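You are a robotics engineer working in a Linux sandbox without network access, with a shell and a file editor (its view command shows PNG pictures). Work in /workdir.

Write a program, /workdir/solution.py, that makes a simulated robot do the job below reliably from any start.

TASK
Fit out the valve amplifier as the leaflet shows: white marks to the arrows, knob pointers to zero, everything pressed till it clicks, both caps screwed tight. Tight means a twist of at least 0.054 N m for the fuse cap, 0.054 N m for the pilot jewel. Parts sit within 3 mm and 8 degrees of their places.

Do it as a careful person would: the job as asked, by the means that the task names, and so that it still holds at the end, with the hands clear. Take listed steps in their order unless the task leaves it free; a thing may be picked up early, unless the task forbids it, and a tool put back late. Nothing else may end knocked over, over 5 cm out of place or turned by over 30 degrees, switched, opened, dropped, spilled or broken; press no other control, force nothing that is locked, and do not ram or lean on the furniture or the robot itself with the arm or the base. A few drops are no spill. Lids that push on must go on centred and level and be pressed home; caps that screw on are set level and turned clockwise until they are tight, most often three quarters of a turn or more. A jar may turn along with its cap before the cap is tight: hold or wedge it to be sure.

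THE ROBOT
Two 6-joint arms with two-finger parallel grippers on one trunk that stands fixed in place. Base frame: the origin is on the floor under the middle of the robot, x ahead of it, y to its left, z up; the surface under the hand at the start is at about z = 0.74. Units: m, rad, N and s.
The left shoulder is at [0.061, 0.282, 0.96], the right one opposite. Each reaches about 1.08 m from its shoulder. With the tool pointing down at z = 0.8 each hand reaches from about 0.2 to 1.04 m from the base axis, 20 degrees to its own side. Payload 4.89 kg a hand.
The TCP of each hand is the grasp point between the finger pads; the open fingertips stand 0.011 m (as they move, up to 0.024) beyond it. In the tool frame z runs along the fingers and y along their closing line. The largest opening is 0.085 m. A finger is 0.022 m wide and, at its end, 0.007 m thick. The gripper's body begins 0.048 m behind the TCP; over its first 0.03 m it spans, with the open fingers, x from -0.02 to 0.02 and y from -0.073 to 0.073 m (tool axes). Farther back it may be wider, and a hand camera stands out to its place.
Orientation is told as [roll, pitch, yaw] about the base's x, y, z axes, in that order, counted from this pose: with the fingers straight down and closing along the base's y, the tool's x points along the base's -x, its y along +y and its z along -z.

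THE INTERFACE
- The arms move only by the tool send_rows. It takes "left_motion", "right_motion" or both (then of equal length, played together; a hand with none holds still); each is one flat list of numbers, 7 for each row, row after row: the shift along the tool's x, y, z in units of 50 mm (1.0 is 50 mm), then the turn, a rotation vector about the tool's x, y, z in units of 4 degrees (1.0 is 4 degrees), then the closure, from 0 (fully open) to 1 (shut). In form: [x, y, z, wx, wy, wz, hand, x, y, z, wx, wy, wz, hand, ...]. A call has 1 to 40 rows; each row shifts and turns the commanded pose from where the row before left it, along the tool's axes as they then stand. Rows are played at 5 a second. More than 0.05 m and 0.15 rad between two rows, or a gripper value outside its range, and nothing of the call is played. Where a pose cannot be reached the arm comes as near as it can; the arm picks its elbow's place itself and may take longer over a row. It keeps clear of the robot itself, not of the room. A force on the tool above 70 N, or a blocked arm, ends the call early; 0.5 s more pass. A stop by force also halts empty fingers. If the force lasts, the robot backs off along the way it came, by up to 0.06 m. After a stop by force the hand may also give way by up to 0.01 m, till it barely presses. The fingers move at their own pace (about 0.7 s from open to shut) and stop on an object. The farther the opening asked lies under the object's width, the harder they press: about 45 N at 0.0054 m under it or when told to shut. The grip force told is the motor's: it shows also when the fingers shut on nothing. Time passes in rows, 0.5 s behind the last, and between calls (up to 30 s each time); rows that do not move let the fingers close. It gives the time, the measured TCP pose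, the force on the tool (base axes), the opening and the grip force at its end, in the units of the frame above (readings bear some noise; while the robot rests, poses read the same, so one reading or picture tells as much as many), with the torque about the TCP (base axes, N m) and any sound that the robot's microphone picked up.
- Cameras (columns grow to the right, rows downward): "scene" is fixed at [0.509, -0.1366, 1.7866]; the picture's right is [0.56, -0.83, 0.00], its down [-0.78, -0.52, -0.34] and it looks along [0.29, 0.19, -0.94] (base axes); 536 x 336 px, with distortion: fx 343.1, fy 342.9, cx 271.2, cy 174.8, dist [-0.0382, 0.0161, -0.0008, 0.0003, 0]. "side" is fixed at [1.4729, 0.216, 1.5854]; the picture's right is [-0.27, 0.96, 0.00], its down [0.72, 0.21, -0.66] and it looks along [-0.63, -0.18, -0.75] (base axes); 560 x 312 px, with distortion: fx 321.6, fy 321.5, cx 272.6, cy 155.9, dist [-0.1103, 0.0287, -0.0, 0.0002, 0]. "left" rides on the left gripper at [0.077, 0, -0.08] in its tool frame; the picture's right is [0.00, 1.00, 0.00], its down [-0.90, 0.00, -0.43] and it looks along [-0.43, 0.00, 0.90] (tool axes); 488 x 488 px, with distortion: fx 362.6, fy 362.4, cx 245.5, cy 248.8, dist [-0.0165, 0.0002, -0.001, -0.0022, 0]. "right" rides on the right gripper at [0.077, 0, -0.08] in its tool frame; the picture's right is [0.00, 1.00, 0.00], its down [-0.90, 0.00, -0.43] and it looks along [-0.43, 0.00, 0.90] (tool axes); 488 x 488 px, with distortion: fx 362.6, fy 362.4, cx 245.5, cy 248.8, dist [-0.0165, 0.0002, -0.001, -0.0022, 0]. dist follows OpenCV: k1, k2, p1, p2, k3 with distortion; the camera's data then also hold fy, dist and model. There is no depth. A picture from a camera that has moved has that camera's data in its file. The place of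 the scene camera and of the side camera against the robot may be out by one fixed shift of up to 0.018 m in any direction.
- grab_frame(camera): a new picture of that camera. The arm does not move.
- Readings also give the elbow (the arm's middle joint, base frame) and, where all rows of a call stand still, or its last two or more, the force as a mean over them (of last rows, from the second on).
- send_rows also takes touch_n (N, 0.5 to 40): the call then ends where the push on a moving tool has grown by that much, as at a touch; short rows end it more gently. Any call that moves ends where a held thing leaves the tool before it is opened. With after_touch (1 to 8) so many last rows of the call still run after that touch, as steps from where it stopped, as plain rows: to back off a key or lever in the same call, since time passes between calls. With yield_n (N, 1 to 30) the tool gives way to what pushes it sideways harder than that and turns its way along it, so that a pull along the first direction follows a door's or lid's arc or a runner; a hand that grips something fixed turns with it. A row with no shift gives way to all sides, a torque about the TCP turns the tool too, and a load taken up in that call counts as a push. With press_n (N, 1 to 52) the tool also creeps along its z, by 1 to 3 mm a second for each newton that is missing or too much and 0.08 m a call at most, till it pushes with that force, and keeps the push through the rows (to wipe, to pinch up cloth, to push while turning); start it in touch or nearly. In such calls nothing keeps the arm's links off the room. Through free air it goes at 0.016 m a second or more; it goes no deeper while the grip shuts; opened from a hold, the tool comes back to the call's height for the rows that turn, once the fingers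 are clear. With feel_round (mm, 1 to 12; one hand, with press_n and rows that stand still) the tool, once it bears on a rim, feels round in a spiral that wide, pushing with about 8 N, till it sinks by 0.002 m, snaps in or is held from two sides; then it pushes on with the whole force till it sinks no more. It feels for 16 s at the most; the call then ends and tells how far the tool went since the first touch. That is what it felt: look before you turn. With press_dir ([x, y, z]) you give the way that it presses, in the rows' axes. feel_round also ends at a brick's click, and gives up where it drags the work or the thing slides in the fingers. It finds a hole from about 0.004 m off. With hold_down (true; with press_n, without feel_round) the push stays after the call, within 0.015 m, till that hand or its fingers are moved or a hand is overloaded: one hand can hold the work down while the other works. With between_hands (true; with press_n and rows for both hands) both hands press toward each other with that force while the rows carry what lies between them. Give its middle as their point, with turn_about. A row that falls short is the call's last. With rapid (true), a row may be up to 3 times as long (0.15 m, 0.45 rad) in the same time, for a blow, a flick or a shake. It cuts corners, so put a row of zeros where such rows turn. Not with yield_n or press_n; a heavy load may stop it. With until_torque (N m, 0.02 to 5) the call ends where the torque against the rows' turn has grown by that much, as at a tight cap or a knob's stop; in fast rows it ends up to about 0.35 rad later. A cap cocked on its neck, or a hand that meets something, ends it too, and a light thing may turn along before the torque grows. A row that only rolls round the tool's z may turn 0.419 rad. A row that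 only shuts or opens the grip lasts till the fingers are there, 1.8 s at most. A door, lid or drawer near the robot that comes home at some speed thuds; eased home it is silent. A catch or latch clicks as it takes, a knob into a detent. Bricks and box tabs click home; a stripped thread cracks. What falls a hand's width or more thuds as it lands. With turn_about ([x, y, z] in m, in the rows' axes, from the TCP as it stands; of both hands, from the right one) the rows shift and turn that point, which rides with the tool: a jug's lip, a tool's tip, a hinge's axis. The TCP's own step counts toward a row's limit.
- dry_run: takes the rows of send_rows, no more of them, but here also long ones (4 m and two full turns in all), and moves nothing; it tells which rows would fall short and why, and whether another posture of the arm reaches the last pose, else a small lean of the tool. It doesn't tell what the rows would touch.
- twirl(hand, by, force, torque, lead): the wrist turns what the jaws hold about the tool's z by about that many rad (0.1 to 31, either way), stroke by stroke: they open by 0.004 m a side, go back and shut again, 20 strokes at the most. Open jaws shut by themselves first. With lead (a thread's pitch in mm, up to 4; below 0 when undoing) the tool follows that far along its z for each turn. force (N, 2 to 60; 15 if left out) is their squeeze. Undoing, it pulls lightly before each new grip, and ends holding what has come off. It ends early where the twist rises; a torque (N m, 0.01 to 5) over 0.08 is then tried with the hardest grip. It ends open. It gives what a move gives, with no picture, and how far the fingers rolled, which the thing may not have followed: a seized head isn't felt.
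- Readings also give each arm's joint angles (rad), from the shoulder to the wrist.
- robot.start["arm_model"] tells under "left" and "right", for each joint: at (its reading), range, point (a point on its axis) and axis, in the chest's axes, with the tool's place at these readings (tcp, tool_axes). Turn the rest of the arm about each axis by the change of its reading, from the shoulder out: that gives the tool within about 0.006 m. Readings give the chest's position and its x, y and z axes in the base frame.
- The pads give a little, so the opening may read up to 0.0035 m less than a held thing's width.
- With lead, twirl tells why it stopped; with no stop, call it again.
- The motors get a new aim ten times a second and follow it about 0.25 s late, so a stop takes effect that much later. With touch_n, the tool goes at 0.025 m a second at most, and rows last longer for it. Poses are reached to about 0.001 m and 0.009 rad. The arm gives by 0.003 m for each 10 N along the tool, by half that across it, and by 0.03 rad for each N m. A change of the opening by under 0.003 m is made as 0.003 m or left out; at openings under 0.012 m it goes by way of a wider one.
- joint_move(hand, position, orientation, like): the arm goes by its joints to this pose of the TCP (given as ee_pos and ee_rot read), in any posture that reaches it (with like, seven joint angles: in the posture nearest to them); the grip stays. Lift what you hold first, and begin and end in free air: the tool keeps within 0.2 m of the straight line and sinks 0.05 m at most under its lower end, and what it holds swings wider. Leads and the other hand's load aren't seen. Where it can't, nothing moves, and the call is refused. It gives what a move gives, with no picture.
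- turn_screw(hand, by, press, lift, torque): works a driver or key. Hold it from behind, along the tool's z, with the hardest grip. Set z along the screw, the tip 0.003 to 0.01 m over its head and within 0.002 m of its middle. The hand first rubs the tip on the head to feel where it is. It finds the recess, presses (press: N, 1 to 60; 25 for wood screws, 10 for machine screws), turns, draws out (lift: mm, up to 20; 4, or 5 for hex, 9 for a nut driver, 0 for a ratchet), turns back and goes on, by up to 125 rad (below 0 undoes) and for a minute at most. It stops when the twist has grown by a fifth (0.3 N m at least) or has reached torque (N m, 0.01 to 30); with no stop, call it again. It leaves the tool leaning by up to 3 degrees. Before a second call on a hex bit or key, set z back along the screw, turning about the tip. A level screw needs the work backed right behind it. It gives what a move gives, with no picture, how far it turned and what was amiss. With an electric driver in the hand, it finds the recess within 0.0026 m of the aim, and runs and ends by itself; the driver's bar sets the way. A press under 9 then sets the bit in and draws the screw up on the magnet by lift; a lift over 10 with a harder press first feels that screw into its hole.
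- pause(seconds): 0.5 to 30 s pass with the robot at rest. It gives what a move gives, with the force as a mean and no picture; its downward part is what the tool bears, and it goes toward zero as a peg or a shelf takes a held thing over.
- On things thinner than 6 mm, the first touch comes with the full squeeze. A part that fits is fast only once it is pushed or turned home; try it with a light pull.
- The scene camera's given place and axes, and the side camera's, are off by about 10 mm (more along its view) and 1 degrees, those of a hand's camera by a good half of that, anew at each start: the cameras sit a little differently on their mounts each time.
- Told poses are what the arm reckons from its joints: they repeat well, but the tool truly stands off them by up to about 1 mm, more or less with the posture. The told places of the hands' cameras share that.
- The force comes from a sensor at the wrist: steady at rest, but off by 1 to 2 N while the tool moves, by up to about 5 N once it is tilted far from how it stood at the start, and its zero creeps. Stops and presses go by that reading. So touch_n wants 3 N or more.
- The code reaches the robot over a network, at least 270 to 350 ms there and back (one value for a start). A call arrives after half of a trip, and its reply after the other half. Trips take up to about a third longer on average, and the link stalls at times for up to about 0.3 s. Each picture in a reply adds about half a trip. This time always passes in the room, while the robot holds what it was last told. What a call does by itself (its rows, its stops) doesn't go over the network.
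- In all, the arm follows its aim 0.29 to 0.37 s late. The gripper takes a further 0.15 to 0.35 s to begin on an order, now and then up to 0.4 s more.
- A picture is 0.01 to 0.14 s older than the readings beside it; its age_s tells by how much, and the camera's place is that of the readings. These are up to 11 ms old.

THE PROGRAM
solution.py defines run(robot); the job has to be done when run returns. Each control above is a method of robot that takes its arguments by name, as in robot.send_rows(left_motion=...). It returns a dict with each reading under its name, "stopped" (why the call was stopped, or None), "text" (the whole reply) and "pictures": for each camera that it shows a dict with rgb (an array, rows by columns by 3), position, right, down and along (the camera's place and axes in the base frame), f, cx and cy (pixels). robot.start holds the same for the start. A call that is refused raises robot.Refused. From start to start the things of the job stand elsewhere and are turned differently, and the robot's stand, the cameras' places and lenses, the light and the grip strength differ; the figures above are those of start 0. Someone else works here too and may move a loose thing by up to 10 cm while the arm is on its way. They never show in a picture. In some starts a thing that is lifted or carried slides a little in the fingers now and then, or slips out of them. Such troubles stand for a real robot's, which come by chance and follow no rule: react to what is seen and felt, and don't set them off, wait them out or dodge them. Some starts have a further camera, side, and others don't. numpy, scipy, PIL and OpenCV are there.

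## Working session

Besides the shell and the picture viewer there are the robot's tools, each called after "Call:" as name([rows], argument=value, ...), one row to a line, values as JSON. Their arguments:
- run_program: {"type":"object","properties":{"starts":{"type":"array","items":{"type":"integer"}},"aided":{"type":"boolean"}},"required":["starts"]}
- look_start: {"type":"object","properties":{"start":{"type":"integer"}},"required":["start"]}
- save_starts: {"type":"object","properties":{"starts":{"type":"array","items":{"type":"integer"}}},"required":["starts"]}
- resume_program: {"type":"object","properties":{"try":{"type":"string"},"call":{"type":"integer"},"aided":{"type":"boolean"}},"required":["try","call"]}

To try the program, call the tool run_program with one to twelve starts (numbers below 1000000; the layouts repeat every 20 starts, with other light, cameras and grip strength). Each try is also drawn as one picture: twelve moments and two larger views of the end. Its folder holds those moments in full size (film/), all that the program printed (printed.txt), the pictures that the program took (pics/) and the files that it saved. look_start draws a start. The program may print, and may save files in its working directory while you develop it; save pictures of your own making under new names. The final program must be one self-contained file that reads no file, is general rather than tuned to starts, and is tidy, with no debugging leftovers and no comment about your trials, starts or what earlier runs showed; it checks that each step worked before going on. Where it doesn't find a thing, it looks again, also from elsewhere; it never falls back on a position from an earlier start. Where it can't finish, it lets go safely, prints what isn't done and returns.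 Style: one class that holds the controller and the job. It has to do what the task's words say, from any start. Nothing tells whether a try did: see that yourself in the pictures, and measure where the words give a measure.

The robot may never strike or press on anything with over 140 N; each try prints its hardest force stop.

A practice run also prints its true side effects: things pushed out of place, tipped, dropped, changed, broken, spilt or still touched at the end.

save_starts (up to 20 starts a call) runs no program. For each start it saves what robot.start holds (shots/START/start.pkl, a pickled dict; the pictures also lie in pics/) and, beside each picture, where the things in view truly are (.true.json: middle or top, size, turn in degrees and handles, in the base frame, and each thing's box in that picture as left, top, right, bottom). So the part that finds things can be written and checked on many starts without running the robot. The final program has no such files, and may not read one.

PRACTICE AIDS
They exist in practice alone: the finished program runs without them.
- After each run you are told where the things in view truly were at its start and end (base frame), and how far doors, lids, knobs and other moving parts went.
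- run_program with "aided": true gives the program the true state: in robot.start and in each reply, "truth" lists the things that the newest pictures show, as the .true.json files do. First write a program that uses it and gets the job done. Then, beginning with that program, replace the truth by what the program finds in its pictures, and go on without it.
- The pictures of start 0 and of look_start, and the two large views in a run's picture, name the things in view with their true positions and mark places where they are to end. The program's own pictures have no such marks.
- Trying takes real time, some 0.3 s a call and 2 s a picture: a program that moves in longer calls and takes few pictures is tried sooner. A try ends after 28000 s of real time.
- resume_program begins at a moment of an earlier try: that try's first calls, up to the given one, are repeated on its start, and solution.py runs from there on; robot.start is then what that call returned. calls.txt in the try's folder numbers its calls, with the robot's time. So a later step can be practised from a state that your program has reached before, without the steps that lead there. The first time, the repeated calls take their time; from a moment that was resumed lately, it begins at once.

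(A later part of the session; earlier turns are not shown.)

```bash
cd /workdir && wc -l src/*.py && cat src/a_head.py src/b_geom.py
```

```text
  111 src/a_head.py
  178 src/b_geom.py
  281 src/c_parts.py
  102 src/d_arm.py
  674 src/e_main.py
 1346 total
"""Fit out the valve amplifier as its leaflet shows.

Lengths are in mm and angles in degrees; only the calls to the robot use m and rad.
"""
from collections import Counter
from types import SimpleNamespace as Record

import cv2
import numpy as np
from scipy import ndimage
from scipy.optimize import least_squares
from scipy.spatial.transform import Rotation

UP = np.array([0.0, 0.0, 1.0])
TABLE = 740.0

# The robot's hand, in its tool frame.
HANDS = {"left": 1, "right": -1}
FINGERS_DOWN = np.diag([-1.0, 1.0, -1.0])
CAMERA_AT = np.array([77.0, 0.0, -80.0])
CAMERA_LOOKS = np.array([-0.43, 0.0, 0.90])
FULL_OPENING = 85.0
FINGERTIP = 24.0
# Balls (x, y, z, radius) that fill the gripper with its camera, and a finger from the middle of its pad's end.
BODY = np.array([(0, 0, -70, 22), (0, 0, -115, 42), (0, 0, -165, 45), (0, 0, -215, 55), (50, 0, -100, 20),
                 (81, 0, -88, 22)])
FINGER = np.array([(x, y, -1, 1) for x in (-10, 10) for y in (1, 6)] + [(0, 16, -58, 16), (0, 16, -75, 16)]
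                  + [(x, 3.6, z, 3.6) for x, z in ((0, -3.6), (-7.4, -8), (7.4, -8))]
                  + [(x, 6.3, z, 6.3) for x in (-4.7, 4.7) for z in (-18, -28, -39)])

# The amplifier, in a frame on its panel: x to the rear, y to the left, z up.
PANEL_HEIGHT = 49.0
SOCKET_TOP = 14.0
BOARD, BOARD_THICKNESS = (-197, 142, -430, 430), 8.5
LEAFLET = (225, 400, -350, 350)
CHASSIS = (-103, 117, -185, 185)
FRONT_STRIP = (-103, -41, -185, 185)
TRANSFORMERS = [(50, 115, 105, 180), (55, 115, -180, -115)]
TRANSFORMER_TOP = 68.0
SOCKETS = [(0, y) for y in range(150, -151, -60)] + [(80, 55), (80, -8), (80, -70)]
SHAFTS = [(-68, y) for y in range(40, -141, -60)]
FUSE_HOLDER, PILOT = (-68, 150), (-68, 100)
ARROW, ZERO = 180.0, 150.0

# The leaflet's steps: the part, its place, and the height of its foot when it is home.
STEPS = [
    ("power valve", SOCKETS[8], 13.5), ("power valve", SOCKETS[7], 13.5), ("rectifier", SOCKETS[6], 13.5),
    ("input transformer", SOCKETS[5], 13.5), ("can", SOCKETS[1], 13.5), ("can", SOCKETS[0], 13.5),
    *[("preamp valve", socket, 13.5) for socket in SOCKETS[2:5]],
    *[("shield", socket, 0) for socket in SOCKETS[2:5]],
    ("bulb", PILOT, -0.5), ("fuse", FUSE_HOLDER, -0.5), ("jewel", PILOT, 4.5), ("fuse cap", FUSE_HOLDER, 10),
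    *[(f"{colour} knob", shaft, 2) for colour, shaft in zip(("red", "cream", "cream", "black"), SHAFTS)],
]

# The parts are solids of revolution. Each vertex of a profile is (height over the foot, radius,
# finish of the surface from there up to the next vertex).
SPIGOT = [(-13, 0, "black"), (-13, 3.5, "black"), (0, 3.5, "black")]
PROFILES = {
    "power valve": SPIGOT + [(0, 15, "black"), (18.5, 15, "glass"), (28, 18.4, "glass"), (74.5, 18.4, "chrome"),
                             (84.5, 15, "chrome"), (88, 7, "chrome"), (88.5, 0, None)],
    "rectifier": SPIGOT + [(0, 15.5, "red"), (18, 15.5, "glass"), (26.5, 15.8, "glass"), (48.5, 21, "glass"),
                           (61.5, 19.5, "glass"), (79.5, 15, "chrome"), (86, 11.7, "chrome"),
                           (88.5, 5, "chrome"), (88.5, 0, None)],
    "input transformer": SPIGOT + [(0, 15.3, "black"), (8, 15.3, "gold"), (8, 17, "gold"), (43.5, 17, "gold"),
                                   (45, 14, "gold"), (45, 0, None)],
    "can": SPIGOT + [(0, 15.3, "black"), (8, 15.3, "blue"), (8, 17, "blue"), (57.5, 17, "blue"),
                     (58.5, 14, "blue"), (58.5, 0, None)],
    "preamp valve": SPIGOT + [(0, 15.5, "brown"), (19, 15.5, "glass"), (19, 14.2, "glass"), (55, 14.2, "chrome"),
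                              (60.5, 13, "chrome"), (64, 8, "chrome"), (65.5, 0, None)],
    "shield": [(0, 0, "black"), (0, 17, "mirror"), (0, 18.2, "mirror"), (84, 18.2, "steel"), (86, 16.5, "steel"),
               (86.2, 9, "black"), (86.2, 0, None)],
    "bulb": [(0, 0, "gold"), (0, 4.3, "gold"), (14, 4.3, "white"), (17.5, 5.3, "white"), (25.5, 5.3, "white"),
             (30, 2.8, "white"), (30, 0, None)],
    "fuse": [(0, 0, "mirror"), (0, 3, "mirror"), (6, 3, "white"), (26.5, 3, "mirror"), (31.5, 3, "chrome"),
             (31.5, 0, None)],
    "jewel": [(0, 0, "black"), (0, 8, "mirror"), (0, 11.4, "mirror"), (12, 11.4, "orange"), (12, 10.2, "orange"),
              (23.5, 10.2, "orange"), (30, 6.1, "orange"), (30.5, 0, None)],
    "fuse cap": [(0, 0, "black"), (0, 9.3, "black"), (25, 9.3, "black"), (27, 8, "black"), (27, 0, None)],
    **{f"{colour} knob": [(0, 0, "black"), (0, 3.2, colour), (0, 13.6, colour), (3.5, 13.6, colour),
                          (5, 11.3, colour), (19, 10, colour), (21, 9, colour), (21, 0, None)]
       for colour in ("red", "cream", "black")},
}
# A finish's log brightness, red over green and green over blue; then the play in brightness and in hue.
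FINISHES = {
    "black": (4.1, 0.07, 0.10, 0.45, 0.13), "blue": (4.5, -0.32, -0.43, 0.45, 0.22),
    "brown": (4.4, 0.35, 0.37, 0.50, 0.15), "chrome": (4.6, 0.05, 0.08, 0.90, 0.15),
    "cream": (5.25, 0.05, 0.12, 0.40, 0.08), "glass": (4.6, 0.10, 0.15, 0.55, 0.18),
    "gold": (4.65, 0.23, 0.68, 0.50, 0.19), "mirror": (4.9, 0.10, 0.18, 0.80, 0.22),
    "orange": (4.75, 0.55, 0.70, 0.45, 0.22), "red": (4.35, 0.78, 0.20, 0.45, 0.24),
    "steel": (5.0, 0.03, 0.05, 0.60, 0.11), "white": (5.25, 0.03, 0.07, 0.45, 0.09),
}
# Points along a part's mark: (height, radius, half the mark's width, the surface's rise towards the top).
STRIPE = [(height, 15.3, 1.8, 0) for height in (3, 6, 9, 12, 15)]
POINTER = [(21, radius, 0.9, 90) for radius in (2, 3.4, 4.8, 6.2, 7.6, 9)]
MARKS = {
    "power valve": STRIPE, "rectifier": STRIPE, "preamp valve": STRIPE,
    "can": [(2, 15.3, 1.8, 0), (58.7, 10.3, 3, 90)], "input transformer": [(2, 15.3, 1.8, 0), (45, 10.3, 3, 90)],
    "red knob": POINTER, "cream knob": POINTER, "black knob": POINTER,
}
# How a part is taken: the TCP's height over its foot, its width there, the hand's least lean,
# the height over the board at which it waits, how deep it stands in a rack, and the push that takes it home.
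HANDLING = {kind: Record(**dict(zip(("grip", "width", "lean", "level", "sunk", "push"), row))) for kind, row in {
    "power valve": (76.5, 36.9, 28, 16, 0, 22), "rectifier": (65.5, 41.5, 28, 16, 0, 22),
    "input transformer": (43.5, 34.3, 20, 16, 0, 22), "can": (55.5, 34.3, 15, 16, 0, 22),
    "preamp valve": (59.5, 28.3, 12, 16, 0, 22), "shield": (81.5, 36.4, 15, 0, 0, 22),
    "bulb": (41.5, 10.4, 0, 0, 11, 14), "fuse": (46.5, 6.4, 0, 0, 11, 10),
    "jewel": (28.5, 21.6, 0, 0, 0, 6), "fuse cap": (31.5, 18.5, 0, 0, 0, 6),
    **{f"{colour} knob": (30.5, 21.6, 0, 0, 0, 22) for colour in ("red", "cream", "black")},
}.items()}
CAPS = ("jewel", "fuse cap")
TIGHT = 0.054


# ---------------------------------------------------------------- geometry

def unit(vectors):
    return vectors / np.maximum(np.linalg.norm(vectors, axis=-1, keepdims=True), 1e-9)


def turn(axis, degrees):
    return Rotation.from_rotvec(np.radians(degrees) * np.asarray(axis, float)).as_matrix()


def wrap(degrees):
    return (degrees + 180) % 360 - 180


def heading(degrees):
    angle = np.radians(degrees)
    return np.stack([np.cos(angle), np.sin(angle), 0 * angle], -1)


def bearing(vector):
    return np.degrees(np.arctan2(vector[1], vector[0]))


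def crosswise(axis):
    """Two unit vectors at right angles to the axis and to each other."""
    return np.linalg.svd(axis[None])[2][1:]


def swing(start, goal):
    """The least rotation, as a vector in degrees, that takes one direction to another."""
    normal = np.cross(start, goal)
    return unit(normal) * np.degrees(np.arctan2(np.linalg.norm(normal), start @ goal))


def tool_axes(yaw=0.0, lean=0.0):
    """Fingers pointing down, leant forward by `lean`, then turned about the vertical by `yaw`."""
    return Rotation.from_euler("ZY", np.transpose([yaw, -lean]), degrees=True).as_matrix() @ FINGERS_DOWN


def attitude(axes):
    """The tool's axes as a swing away from the vertical (x, y) that follows a yaw."""
    lean = swing(-UP, axes[:, 2])
    return np.r_[lean[:2], bearing(-turn(lean, -1) @ axes[:, 0])]


def turning(start, goal, shares):
    """The tool's axes on the way between two attitudes; the wrist never winds through the back."""
    return [turn((x, y, 0), 1) @ tool_axes(yaw) for x, y, yaw in start + np.outer(shares, goal - start)]


def on_panel(chassis, points):
    """Points of the amplifier's frame in the base frame; `chassis` is (x, y, z, yaw)."""
    return np.asarray(points, float) @ turn(UP, chassis[3]).T + chassis[:3]


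# ---------------------------------------------------------------- pictures

def make_view(picture, gain=1.0):
    """A picture as a pinhole camera would show it, in log colour, with its camera."""
    lens = np.array([[picture["f"], 0, picture["cx"]],
                     [0, picture.get("fy", picture["f"]), picture["cy"]], [0, 0, 1]])
    distortion = np.asarray(picture.get("dist", np.zeros(5)), float)
    rgb = np.float32(picture["rgb"] * gain)
    maps = cv2.initUndistortRectifyMap(lens, distortion, None, lens, rgb.shape[1::-1], cv2.CV_32FC1)
    image = np.log(cv2.remap(rgb, *maps, cv2.INTER_CUBIC, borderMode=cv2.BORDER_REPLICATE).clip(0) + 20)
    free = cv2.remap(np.ones(rgb.shape[:2], np.float32), *maps, cv2.INTER_LINEAR)
    free = cv2.erode(np.floor(free + 0.01), None, iterations=2, borderValue=0)
    axes = Rotation.from_matrix(np.column_stack([picture[k] for k in ("right", "down", "along")]))
    return Record(origin=1000 * np.asarray(picture["position"], float), axes=axes.as_matrix(),
                  focal=np.diag(lens)[:2], centre=lens[:2, 2], image=image, free=free, maps={})


def remounted(view, mount):
    """The view with its camera shifted and turned by `mount`, along its own axes."""
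    return Record(**{**vars(view), "origin": view.origin + view.axes @ mount[:3],
                     "axes": view.axes @ turn(mount[3:], 1)})


def project(view, points):
    local = (points - view.origin) @ view.axes
    return local[..., :2] / np.maximum(local[..., 2:], 1.0) * view.focal + view.centre


def sample(image, pixels):
    """The image's values at any array of (column, row) places; zero outside it."""
    flat = np.float32(pixels).reshape(-1, 2)
    padded = np.resize(flat, (len(flat) // 512 + 1, 512, 2))
    values = cv2.remap(image, padded, None, cv2.INTER_LINEAR)
    return values.reshape(-1, *image.shape[2:])[:len(flat)].reshape(*pixels.shape[:-1], *image.shape[2:])


def peak(scores):
    """The index of a map's highest value, to a fraction of a step."""
    best = np.array(np.unravel_index(scores.argmax(), scores.shape))
    place = best.astype(float)
    for axis, step in enumerate(np.eye(scores.ndim, dtype=int)):
        if 0 < best[axis] < scores.shape[axis] - 1:
            before, here, after = (scores[tuple(best + k * step)] for k in (-1, 0, 1))
            place[axis] += (before - after) / (2 * (before - 2 * here + after) - 1e-9)
    return place


# ---------------------------------------------------------------- the amplifier in pictures

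def match_chassis(view, centre, reach, yaws):
    """Match a drawing of the amplifier to the view: its score and its rough (x, y, z, yaw)."""
    cell = 4.0
    x, y = np.meshgrid(np.arange(-124, 140, cell), np.arange(-204, 208, cell), indexing="ij")
    drawing = np.full((*x.shape, 3), (170, 150, 110), np.float32)
    boxes = [(CHASSIS, (45, 80, 70)), (FRONT_STRIP, (215, 205, 175))]
    for (x0, x1, y0, y1), colour in boxes + [(box, (45, 45, 45)) for box in TRANSFORMERS]:
        drawing[(x > x0) & (x < x1) & (y > y0) & (y < y1)] = colour
    for socket_x, socket_y in SOCKETS:
        drawing[np.hypot(x - socket_x, y - socket_y) < 16] = 220
    drawing = cv2.GaussianBlur(np.log(drawing + 20), None, 1)
    steps = np.arange(-reach - 208, reach + 208, cell)
    grid = np.stack(np.broadcast_arrays(steps[:, None], steps, 0.0), -1)
    matches = []
    for yaw in yaws:
        frame = np.r_[centre, yaw]
        pixels = project(view, on_panel(frame, grid))
        plan = np.where(sample(view.free, pixels)[..., None] > 0.5,
                        sample(view.image, pixels), drawing.mean((0, 1)))
        scores = cv2.matchTemplate(plan, drawing, cv2.TM_CCOEFF_NORMED)
        offset = steps[0] + cell * peak(scores) - (x.min(), y.min())
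        matches.append((scores.max(), np.r_[on_panel(frame, [*offset, 0]), yaw]))
    return max(matches, key=lambda match: match[0])


def find_dot_rings(view, chassis, reach):
    """Where the sockets' pin holes and the dials' dots show: (ring middles on the panel, pixels)."""
    grey = view.image.mean(2)
    rr, cc, rc = (ndimage.gaussian_filter(grey, 1.2, order=o) for o in ((2, 0), (0, 2), (1, 1)))
    dots = np.sqrt(((rr + cc) / 2 - np.hypot((rr - cc) / 2, rc)).clip(0)) * view.free
    holes, dial = 8.76 * heading(22.5 + 45 * np.arange(8)), 16.77 * heading(150.0 - 30 * np.arange(11))
    rings = [((*at, SOCKET_TOP), holes) for at in SOCKETS] + [((*at, 0), dial) for at in SHAFTS]
    steps = np.arange(-reach, reach + 0.1, 0.5)
    shifts = np.stack(np.meshgrid(steps, steps, indexing="ij"), -1)
    middles, found = [], []
    for middle, ring in rings:
        pixels = project(view, on_panel(chassis, middle + ring))
        scores = sample(dots, shifts[:, :, None] + pixels).mean(-1)
        shift = 0.5 * peak(scores) - reach
        if abs(shift).max() < reach and np.sort(sample(dots, pixels + shift))[1] > 0.04 \
                and sample(view.free, pixels + shift).min() > 0.9:
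            middles.append(middle)
            found.append(project(view, on_panel(chassis, middle)) + shift)
    return np.reshape(middles, (-1, 3)), np.reshape(found, (-1, 2))


def calibrate(views, chassis):
    """The amplifier's pose and the camera's true seat on the hand, and how many rings agree."""
    guess = np.r_[chassis, np.zeros(6)]
    doubt = np.array([20, 20, 10, 5, 8, 8, 8, 1, 1, 1])
    fit = guess
    for reach in (26, 10, 3):
        seen = [find_dot_rings(remounted(view, fit[4:]), fit[:4], reach) for view in views]

        def misses(values):
            errors = [project(remounted(view, values[4:]), on_panel(values[:4], middles)) - pixels
                      for view, (middles, pixels) in zip(views, seen)]
            return np.r_[np.concatenate(errors).ravel(), 0.1 * (values - guess) / doubt]

        for loss, scale in (("soft_l1", 1.0), ("cauchy", 0.6)):
            fit = least_squares(misses, fit, loss=loss, f_scale=scale, x_scale=doubt).x
    agreeing = np.linalg.norm(misses(fit)[:-len(fit)].reshape(-1, 2), axis=1) < 1.5
    return fit[:4], fit[4:], agreeing.sum()


def white_balance(views, chassis):
    """The gains that give the amplifier's front strip its own colour."""
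    x0, x1, y0, y1 = FRONT_STRIP
    strip = on_panel(chassis, [(x, y, 0) for x in range(x0 + 5, x1, 8) for y in range(y0 + 5, y1, 8)])
    colours = [sample(view.image, pixels)[sample(view.free, pixels) > 0.9]
               for view in views for pixels in [project(view, strip)]]
    return (200, 190, 165) / (np.exp(np.median(np.concatenate(colours), 0)) - 20)
```

```bash
cd /workdir && cat src/c_parts.py src/d_arm.py
```

```text
# ---------------------------------------------------------------- parts in pictures

def fingertip(width):
    """How far the fingertips stand beyond the TCP at this opening."""
    return FINGERTIP - 57 + np.sqrt(57 ** 2 - (width / 2 - 5) ** 2)


def hide(view, points):
    """Strike the solid that these points span out of the view."""
    hull = cv2.convexHull(np.int32(project(view, points).clip(-999, 1999)))
    cv2.fillConvexPoly(view.free, hull, 0)
    cv2.polylines(view.free, [hull], True, 0, 3)
    view.maps = {}


def hide_fingers(view, tcp, tool, width):
    tip = fingertip(width)
    for side in (1, -1):
        corners = [(x, side * (width / 2 + y), z) for x in (-11.5, 11.5)
                   for y, z in ((-0.5, tip + 1), (8.5, tip + 1), (-0.5, -48), (45, -48))]
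        hide(view, tcp + np.array(corners) @ tool.T)


def hide_part(view, part):
    ring = heading(np.arange(0, 360, 30))[:, :2] @ crosswise(part.axis)
    hide(view, np.vstack([part.foot + max(height, part.sunk) * part.axis + radius * ring
                          for height, radius, _ in PROFILES[part.kind]]))


def edge_field(view, blur):
    """The direction of the edge at each pixel, as a doubled angle; its length nears 1 with the contrast."""
    if blur not in view.maps:
        smooth = cv2.GaussianBlur(view.image, None, 0.8)
        du, dv = cv2.Sobel(smooth, -1, 1, 0, scale=1 / 8), cv2.Sobel(smooth, -1, 0, 1, scale=1 / 8)
        contrast = np.sqrt((du * du + dv * dv).mean(2)) + 1e-4
        field = np.dstack([(dv * dv - du * du).mean(2), -2 * (du * dv).mean(2)])
        field *= (view.free / contrast / (contrast + 0.04))[..., None]
        view.maps[blur] = cv2.GaussianBlur(field, None, blur) if blur else field
    return view.maps[blur]


def line_field(view, spread):
    """The strongest short line within `spread` pixels: a picture for each of 12 directions, one under another."""
    if ("lines", spread) not in view.maps:
        pages, disc = [], cv2.getStructuringElement(cv2.MORPH_ELLIPSE, (2 * spread + 1,) * 2)
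        for angle in np.arange(0, 180, 15):
            stroke = np.zeros((9, 9), np.float32)
            columns, rows, _ = np.int32(np.round(4 + np.outer(heading(angle), np.linspace(-4, 4, 17))))
            np.add.at(stroke, (rows, columns), 1 / 17)
            along = edge_field(view, 0) @ np.float32(heading(2 * angle)[:2])
            pages.append(cv2.dilate(cv2.filter2D(along, -1, stroke), disc))
        view.maps["lines", spread] = np.vstack(pages).clip(0)
    return view.maps["lines", spread]


def finish_field(view, finish):
    """How much each pixel looks like this finish, from 0 to 1."""
    if finish not in view.maps:
        red, green, blue = cv2.split(cv2.GaussianBlur(view.image, None, 0.8))
        bright, warm, yellow, bright_play, hue_play = FINISHES[finish]
        misfit = (((red + green + blue) / 3 - bright) / bright_play) ** 2 \
            + ((red - green - warm) ** 2 + (green - blue - yellow) ** 2) / hue_play ** 2
        view.maps[finish] = np.exp(-misfit / 2) * view.free
    return view.maps[finish]


def appearance(part, view, density):
    """What shows of a part from this view: points of its outline and points on its surface.

    The points are offsets from its foot; `density` of them go round it.
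    """
    profile, foot, axis = PROFILES[part.kind], part.foot, part.axis
    heights, radii = np.array([vertex[:2] for vertex in profile], float).T
    finishes = [vertex[2] for vertex in profile]
    spacing = (heights.max() + 2 * radii.max()) * 2 / density
    eye = view.origin - foot
    near = unit(eye - (eye @ axis) * axis)
    frame = np.array([near, np.cross(axis, near), axis])
    eye = frame @ eye
    normals = unit(np.column_stack([np.diff(heights), -np.diff(radii)]))

    def facing(face, points):
        outward = unit(points * [1, 1, 0]) * normals[face, 0] + UP * normals[face, 1]
        return (outward * unit(eye - points)).sum(-1)

    def ring(height, radius, step):
        angles = np.linspace(-180, 180, 2 * int(np.pi * radius / step) + 4, endpoint=False)
        return radius * heading(angles) + height * UP, heading(angles + 90)

    def shows(points):
        rays = points[:, None] + unit(eye - points)[:, None] * np.geomspace(1, 90, 14)[:, None]
        inside = np.hypot(rays[..., 0], rays[..., 1]) < np.interp(rays[..., 2], heights, radii, 0, 0) - 0.4
        return ~inside.any(1) & (points[:, 2] >= part.sunk)

    edges, tangents, skin, skin_finish = [], [], [], []
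    if part.sunk > 0:
        hole, along = ring(part.sunk, np.interp(part.sunk, heights, radii) + 0.5, spacing)
        edges, tangents = [hole], [along]
    for face in range(len(normals)):
        if face:
            points, along = ring(heights[face], radii[face], spacing)
            below, above = facing(face - 1, points) > 0, facing(face, points) > 0
            seen = (below | above) if finishes[face] != finishes[face - 1] else (below != above)
            edges.append(points[seen])
            tangents.append(along[seen])
        rise, flare = heights[face + 1] - heights[face], radii[face + 1] - radii[face]
        count = int(np.hypot(rise, flare) / spacing + 0.5)
        for k, share in enumerate((np.arange(count) + 0.5) / max(count, 1)):
            height, radius = heights[face] + share * rise, radii[face] + share * flare
            limb = (radius + flare * (eye[2] - height) / rise) / eye[0] if rise > 0 else 9
            if abs(limb) < 1:
                out = heading(np.degrees(np.arccos(limb)) * np.array([1, -1]))
                edges.append(radius * out + height * UP)
                tangents.append(flare * out + rise * UP)
            if k % 2 == count // 2 % 2:
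                points = ring(height, radius, 2 * spacing)[0]
                skin.append(points[facing(face, points) > 0.35])
                skin_finish += [finishes[face]] * len(skin[-1])
    edges, tangents, skin = (np.concatenate(v) for v in (edges, tangents, skin))
    edges, tangents = edges[shows(edges)], tangents[shows(edges)]
    flank = np.sign(edges[:, 1]) * (abs(edges[:, 1]) > abs(edges[:, 0]))
    edges, tangents = edges @ frame, tangents @ frame
    du, dv = unit(project(view, foot + edges + 0.1 * unit(tangents)) - project(view, foot + edges)).T
    return Record(edges=edges, directions=np.column_stack([du * du - dv * dv, 2 * du * dv]),
                  flanks=np.float32(flank[:, None] == (-1, 0, 1)),
                  skin=skin[shows(skin)] @ frame, finishes=np.array(skin_finish)[shows(skin)])


def blend(values, counts):
    """The geometric mean of each row, in which values that rest on few points count less."""
    weights = np.sqrt(counts) + 1e-3
    return np.exp((np.log(values) * weights).sum(1) / weights.sum(1))


def likeness(part, shifts, views, blur=0, density=60):
    """How well the views show this part at each of these shifts: by outline and colour, 0 to 1."""
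    edge, edge_weight, colour = 0, 0, {}
    for view in views:
        look = appearance(part, view, density)
        feet = part.foot + shifts[:, None]
        pixels = project(view, feet + look.edges)
        edge = edge + (sample(edge_field(view, blur), pixels) * look.directions).sum(2) @ look.flanks
        edge_weight = edge_weight + sample(view.free, pixels) @ look.flanks
        for finish in set(look.finishes):
            pixels = project(view, feet + look.skin[look.finishes == finish])
            colour[finish] = colour.get(finish, 0) + np.array(
                [sample(finish_field(view, finish), pixels).sum(1), sample(view.free, pixels).sum(1)])
    alike, seen = np.array(list(colour.values())).transpose(1, 2, 0)
    return blend((edge / (edge_weight + 0.03 * density)).clip(0.02), edge_weight) \
        * blend(alike / (seen + 1e-3) + 0.08, seen)


def moved(part, **changes):
    return Record(**{**vars(part), **changes})


def fit_part(part, views, shifts, tilts=np.zeros((0, 3))):
    """Draw the part onto its edges in the views; the vectors `shifts` and `tilts` tell how far it may be off."""
    freedom = np.vstack([np.pad(shifts, ((0, 0), (0, 3))), np.pad(np.radians(tilts), ((0, 0), (3, 0)))])
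    half = PROFILES[part.kind][-1][0] / 2
    random = np.random.default_rng(0)
    best, fit = np.zeros(len(freedom)), moved(part)
    for blur, size in ((1.5, 0.8), (1.5, 0.4), (0, 0.25), (0, 0.12), (0, 0.06), (0, 0.03)):
        steps = size * random.normal(size=(250, len(freedom)))
        steps[0] = 0
        shift, spin = np.hsplit(steps @ freedom, 2)
        scores = -0.004 * ((best + steps) ** 2).sum(1)
        for view in views:
            look = appearance(fit, view, 90)
            points = fit.foot + look.edges + shift[:, None] + np.cross(spin[:, None], look.edges - half * fit.axis)
            edges = sample(edge_field(view, blur), project(view, points)) * look.directions
            scores += edges.sum((1, 2)) / max(len(look.edges), 1) / len(views)
        best = best + steps[scores.argmax()]
        shift, spin = np.split(best @ freedom, 2)
        fit.axis = unit(part.axis + np.cross(spin, part.axis))
        fit.foot = part.foot + shift + half * (part.axis - fit.axis)
    fit.score = likeness(fit, np.zeros((1, 3)), views)[0]
    return fit


def fit_freely(part, views, slack=1.5):
    sides = crosswise(part.axis)
    return fit_part(part, views, slack * np.vstack([sides, 2 * part.axis]), 100 * slack / extent(part.kind)[1] * sides)


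def search_part(guesses, views, reach, count):
    """The `count` likeliest poses within `reach` (x, y) of any of the guesses, the best first."""
    cell, cells = 2.5, 28
    steps = cell * (np.arange(cells) - (cells - 1) / 2)
    shifts = np.stack(np.broadcast_arrays(steps[:, None], steps, 0.0), -1).reshape(-1, 3)
    tiles = [cell * cells * (np.arange(n) - (n - 1) / 2) for n in np.ceil(2 * np.array(reach) / cell / cells)]
    hits = []
    for guess in guesses:
        for tile in (moved(guess, foot=guess.foot + (x, y, 0)) for x in tiles[0] for y in tiles[1]):
            scores = likeness(tile, shifts, views, 1.5, 30)
            for _ in range(2):
                best = scores.argmax()
                hits.append(moved(tile, foot=tile.foot + shifts[best], score=scores[best]))
                scores[np.linalg.norm(shifts - shifts[best], axis=1) < 15] = -1
    chosen = []
    for hit in sorted(hits, key=lambda hit: -hit.score):
        if len(chosen) < count and all(np.linalg.norm(hit.foot - other.foot) > 12 for other in chosen):
            chosen.append(hit)
    return sorted((fit_part(hit, views, np.diag([2.5, 2.5, 1.5])) for hit in chosen), key=lambda fit: -fit.score)


def rough_likeness(kind, poses, views, spread):
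    """A quick log score of many poses (middle and axis, a row each), by the part's flanks, ends and colours."""
    levels, widths, finishes = zip(*PROFILES[kind])
    heights = levels[-1] * (np.arange(5) + 0.5) / 5
    radii = np.interp(heights, levels, widths)
    finishes = [finishes[k - 1] for k in np.searchsorted(levels, heights)]
    middle, axis = np.hsplit(poses, 2)
    edge, colour, seen = 0, 0, 0.7
    for view in views:
        sight, centre, page = unit(middle - view.origin), project(view, middle), len(view.free)
        along = project(view, middle + axis) - centre
        across = project(view, middle + unit(np.cross(axis, sight))) - centre
        slant = (axis * sight).sum(1, keepdims=True)
        bulge = unit(along) * np.linalg.norm(across, axis=1, keepdims=True) * slant
        spine, flanks = centre + np.multiply.outer(heights - levels[-1] / 2, along), np.multiply.outer(radii, across)
        foot, top = (along * levels[-1] / 2 + bulge * np.sign(slant) * r for r in (radii[0], 0.8 * radii[-1]))
        direction, shown = np.round(bearing(across.T) / 15), sample(view.free, spine).mean(0)
        lines = [(spine + flanks, 6), (spine - flanks, 6), ((centre - foot)[None], 0), ((centre + top)[None], 0)]
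        edge = edge + shown * np.array([
            sample(line_field(view, spread), pixels.clip(0, page - 1) + np.outer((direction + k) % 12, (0, page))).mean(0)
            for pixels, k in lines])
        colour = colour + np.array([sample(finish_field(view, finish), pixels + radius * bulge)
                                    for finish, pixels, radius in zip(finishes, spine, radii)])
        seen = seen + shown
    return (0.35, 0.35, 0.15, 0.15) @ np.log(edge / seen + 0.05) + 0.6 * np.log(colour / seen + 0.08).mean(0)


def search_fallen(kind, poses, views, possible):
    """Sift and refine these guesses at a part that may lie any way; gives the likeliest poses, the best first."""
    random = np.random.default_rng(0)
    high = extent(kind)[1]
    scores = np.concatenate([rough_likeness(kind, batch, views, 3) for batch in np.array_split(poses, 40)])
    poses = poses[np.argsort(-scores)[:len(poses) // 50]]
    poses = poses[possible(poses)][:len(poses) // 6]
    for spread, size in ((3, 4), (3, 3), (1, 2), (1, 1.5), (1, 1), (1, 0.6)):
        tries = poses + size * random.normal(size=(30, *poses.shape)) * np.repeat((1, 2 / high), 3)
        tries[0], tries[1:, :, 3:] = poses, unit(tries[1:, :, 3:])
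        scores = rough_likeness(kind, tries.reshape(-1, 6), views, spread).reshape(30, -1)
        poses = tries[scores.argmax(0), np.arange(len(poses))][np.argsort(-scores.max(0))]
        poses = poses[possible(poses)]
    fits = []
    while len(poses) and len(fits) < 20:
        middle, axis = np.split(poses[0], 2)
        poses = poses[(np.linalg.norm(poses[:, :3] - middle, axis=1) > 10) | (abs(poses[:, 3:] @ axis) < 0.9)]
        fits += [fit_freely(Record(kind=kind, foot=middle - high / 2 * way, axis=way, sunk=0, mark=None), views)
                 for way in (axis, -axis)]
    return sorted(fits, key=lambda fit: -fit.score)


def read_mark(part, views):
    """The way that the part's mark points, or None if it doesn't show.

    A pointer is read by the run of its line, which may lie a little to either side.
    """
    height, radius, half, rise = np.array(MARKS[part.kind], float).T[..., None]
    angles, plane = np.arange(0.0, 360.0), crosswise(part.axis)
    out = (heading(angles)[:, :2] @ plane)[:, None]
    beside = np.cross(part.axis, out)
    play = np.linspace(-1.8, 1.8, 13) if MARKS[part.kind] is POINTER else [0]
    points = part.foot + height * part.axis + radius * out + np.multiply.outer(play, beside)
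    normals = np.cos(np.radians(rise)) * out + np.sin(np.radians(rise)) * part.axis
    total, weight = 0, 0.5
    for view in views:
        light = view.image.min(2) * (-1 if part.kind == "cream knob" else 1)
        pixels = project(view, points + np.multiply.outer((-2.2, -1.4, -0.6, 0, 0.6, 1.4, 2.2), half * beside[None]))
        across = sample(light, pixels)
        contrast = across[2:5].mean(0) - np.maximum(across[:2].mean(0), across[5:].mean(0))
        seen = ((normals * unit(view.origin - points)).sum(-1) > 0.2) * sample(view.free, pixels).min(0)
        total, weight = total + (contrast.clip(0) * seen).sum(2).max(0), weight + seen.sum(2).max(0)
    strength = total / weight
    near = wrap(angles - strength.argmax())
    crest = (strength - 0.6 * strength.max()).clip(0) * (abs(near) < 25)
    return heading(strength.argmax() + crest @ near / crest.sum())[:2] @ plane if strength.max() > 0.2 else None


# ---------------------------------------------------------------- the arm and its room

def wrist_places(arm, position, axes):
    """Where the wrist's joints are with the tool at this pose (in the chest's frame); None if it is out of reach."""
    angles, limits = np.array(arm["at"]), np.array(arm["range"]).T
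    angles[6] -= np.radians(attitude(axes)[2])
    for _ in range(25):
        rotation, shift, joints = np.eye(3), np.zeros(3), []
        for axis, point, change in zip(np.array(arm["axis"]), 1000 * np.array(arm["point"]), angles - arm["at"]):
            joints.append((rotation @ axis, rotation @ point + shift))
            step = cv2.Rodrigues(axis * change)[0]
            rotation, shift = rotation @ step, shift + rotation @ (point - step @ point)
        tcp = rotation @ (1000 * np.array(arm["tcp"])) + shift
        twist = Rotation.from_matrix(axes @ arm["tool_axes"] @ rotation.T).as_rotvec()
        miss = np.r_[position - tcp, 300 * twist]
        spins, points = np.array(joints).transpose(1, 0, 2)
        if np.linalg.norm(miss) < 1:
            return points[4:6] if angles[3] > 0.3 and np.cos(angles[5]) ** 2 < 0.85 else None
        step = np.linalg.lstsq(np.hstack([np.cross(spins, tcp - points), 300 * spins]).T, miss, rcond=1e-3)[0]
        angles = np.clip(angles + step / max(1, abs(step).max() / 0.5), limits[0] * 0.97, limits[1] * 0.97)
    return None


def hand_balls(width):
    """Balls in the tool frame that fill the hand, at one opening or at many."""
    finger = FINGER + np.stack(np.broadcast_arrays(0, width / 2, fingertip(width), 0), -1)[..., None, :]
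    return np.concatenate([np.broadcast_to(BODY, np.shape(width) + BODY.shape), finger, finger * (1, -1, 1, 1)], -2)


def extent(kind):
    """The lowest and highest point of a part, from its foot, and its greatest radius."""
    heights, radii, _ = zip(*PROFILES[kind])
    return heights[0], heights[-1], max(radii)


def part_balls(part):
    """Balls (x, y, z, radius) that fill a part."""
    low, high, radius = extent(part.kind)
    heights = np.linspace(radius / 2, high - radius / 2, int(high / radius) + 1)
    return np.array([(*(part.foot + height * part.axis), radius) for height in heights]
                    + [(*(part.foot + (low + 3) * part.axis), 3)])


def outside(first, second):
    """The signed distance to a solid, from the signed distances to it in two directions at right angles."""
    return np.hypot(first.clip(0), second.clip(0)) + np.maximum(first, second).clip(None, 0)


def carried(part, rotation, shift):
    """The part after a rigid move."""
    return moved(part, foot=rotation @ part.foot + shift, axis=rotation @ part.axis,
                 mark=None if part.mark is None else rotation @ part.mark)


def middle_of(part):
    return part.foot + extent(part.kind)[1] / 2 * part.axis


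def random_grips(part, count, random):
    """Ways to close the fingers across a part, however it lies, each with a cost for how poorly it holds."""
    levels, widths, _ = zip(*PROFILES[part.kind])
    heights = np.arange(levels[0] + 0.5, levels[-1])
    radii = np.interp(heights, levels, widths)
    lean = random.uniform(0, 62, (count, 1))
    z = np.sin(np.radians(lean)) * heading(random.uniform(0, 360, count)) - np.cos(np.radians(lean)) * UP
    y = unit(np.cross(part.axis, z)) * random.choice((1, -1), (count, 1))
    x = np.cross(y, z)
    low, high = (levels[0], -10, 0.5, 4), (levels[-1], 10, 14, 12)
    height, aside, depth, slack = random.uniform(low, high, (count, 4)).T[..., None]
    beside = abs(aside + (heights - height) * (x @ part.axis)[:, None])
    within = depth - (heights - height) * (z @ part.axis)[:, None]
    between = (beside < 11) & (within > 0)
    radius = (radii * between).max(1)
    touching = between & (radii > radius[:, None] - 0.6)
    cost = lean[:, 0] ** 2 / 80 - 2 * touching.sum(1).clip(0, 15) - 3 * (within * touching).max(1).clip(0, 6) \
        - 2 * slack[:, 0].clip(0, 9) + 90 * (radius < 0.7 * radii.max()) + 0.1 * abs(bearing(-x.T))
    positions = part.foot + height * part.axis - aside * x - (fingertip(2 * radius)[:, None] - depth) * z
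    grips = Record(position=positions, axes=np.stack([x, y, z], -1), width=2 * radius, opening=2 * radius + slack[:, 0], cost=cost)
    return pick(grips, (touching.sum(1) >= 3) & (abs(bearing(-x.T)) < 155))


def pick(grips, which):
    return Record(**{name: values[which] for name, values in vars(grips).items()})


def placed(balls, positions, axes):
    """Balls of the tool frame at one pose or at many."""
    middles = np.asarray(positions)[..., None, :] + balls[..., :3] @ np.swapaxes(axes, -1, -2)
    return np.concatenate([middles, np.broadcast_to(balls[..., 3:], (*middles.shape[:-1], 1))], -1)


def distance_to(part, points):
    """The signed distance from a part, taken as its spigot and a cylinder with a rounded top."""
    low, high, radius = extent(part.kind)
    dome = radius - max(r for height, r, _ in PROFILES[part.kind] if height >= high - 1)
    along = (points - part.foot) @ part.axis
    across = np.sqrt(abs(((points - part.foot) ** 2).sum(-1) - along ** 2))
    body = outside(across - radius + dome, along - high + dome) - dome
    body = np.where(along < 0, outside(across - radius, -along), body)
    return np.minimum(body, outside(across - 3.5, np.maximum(low - along, along)))
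```

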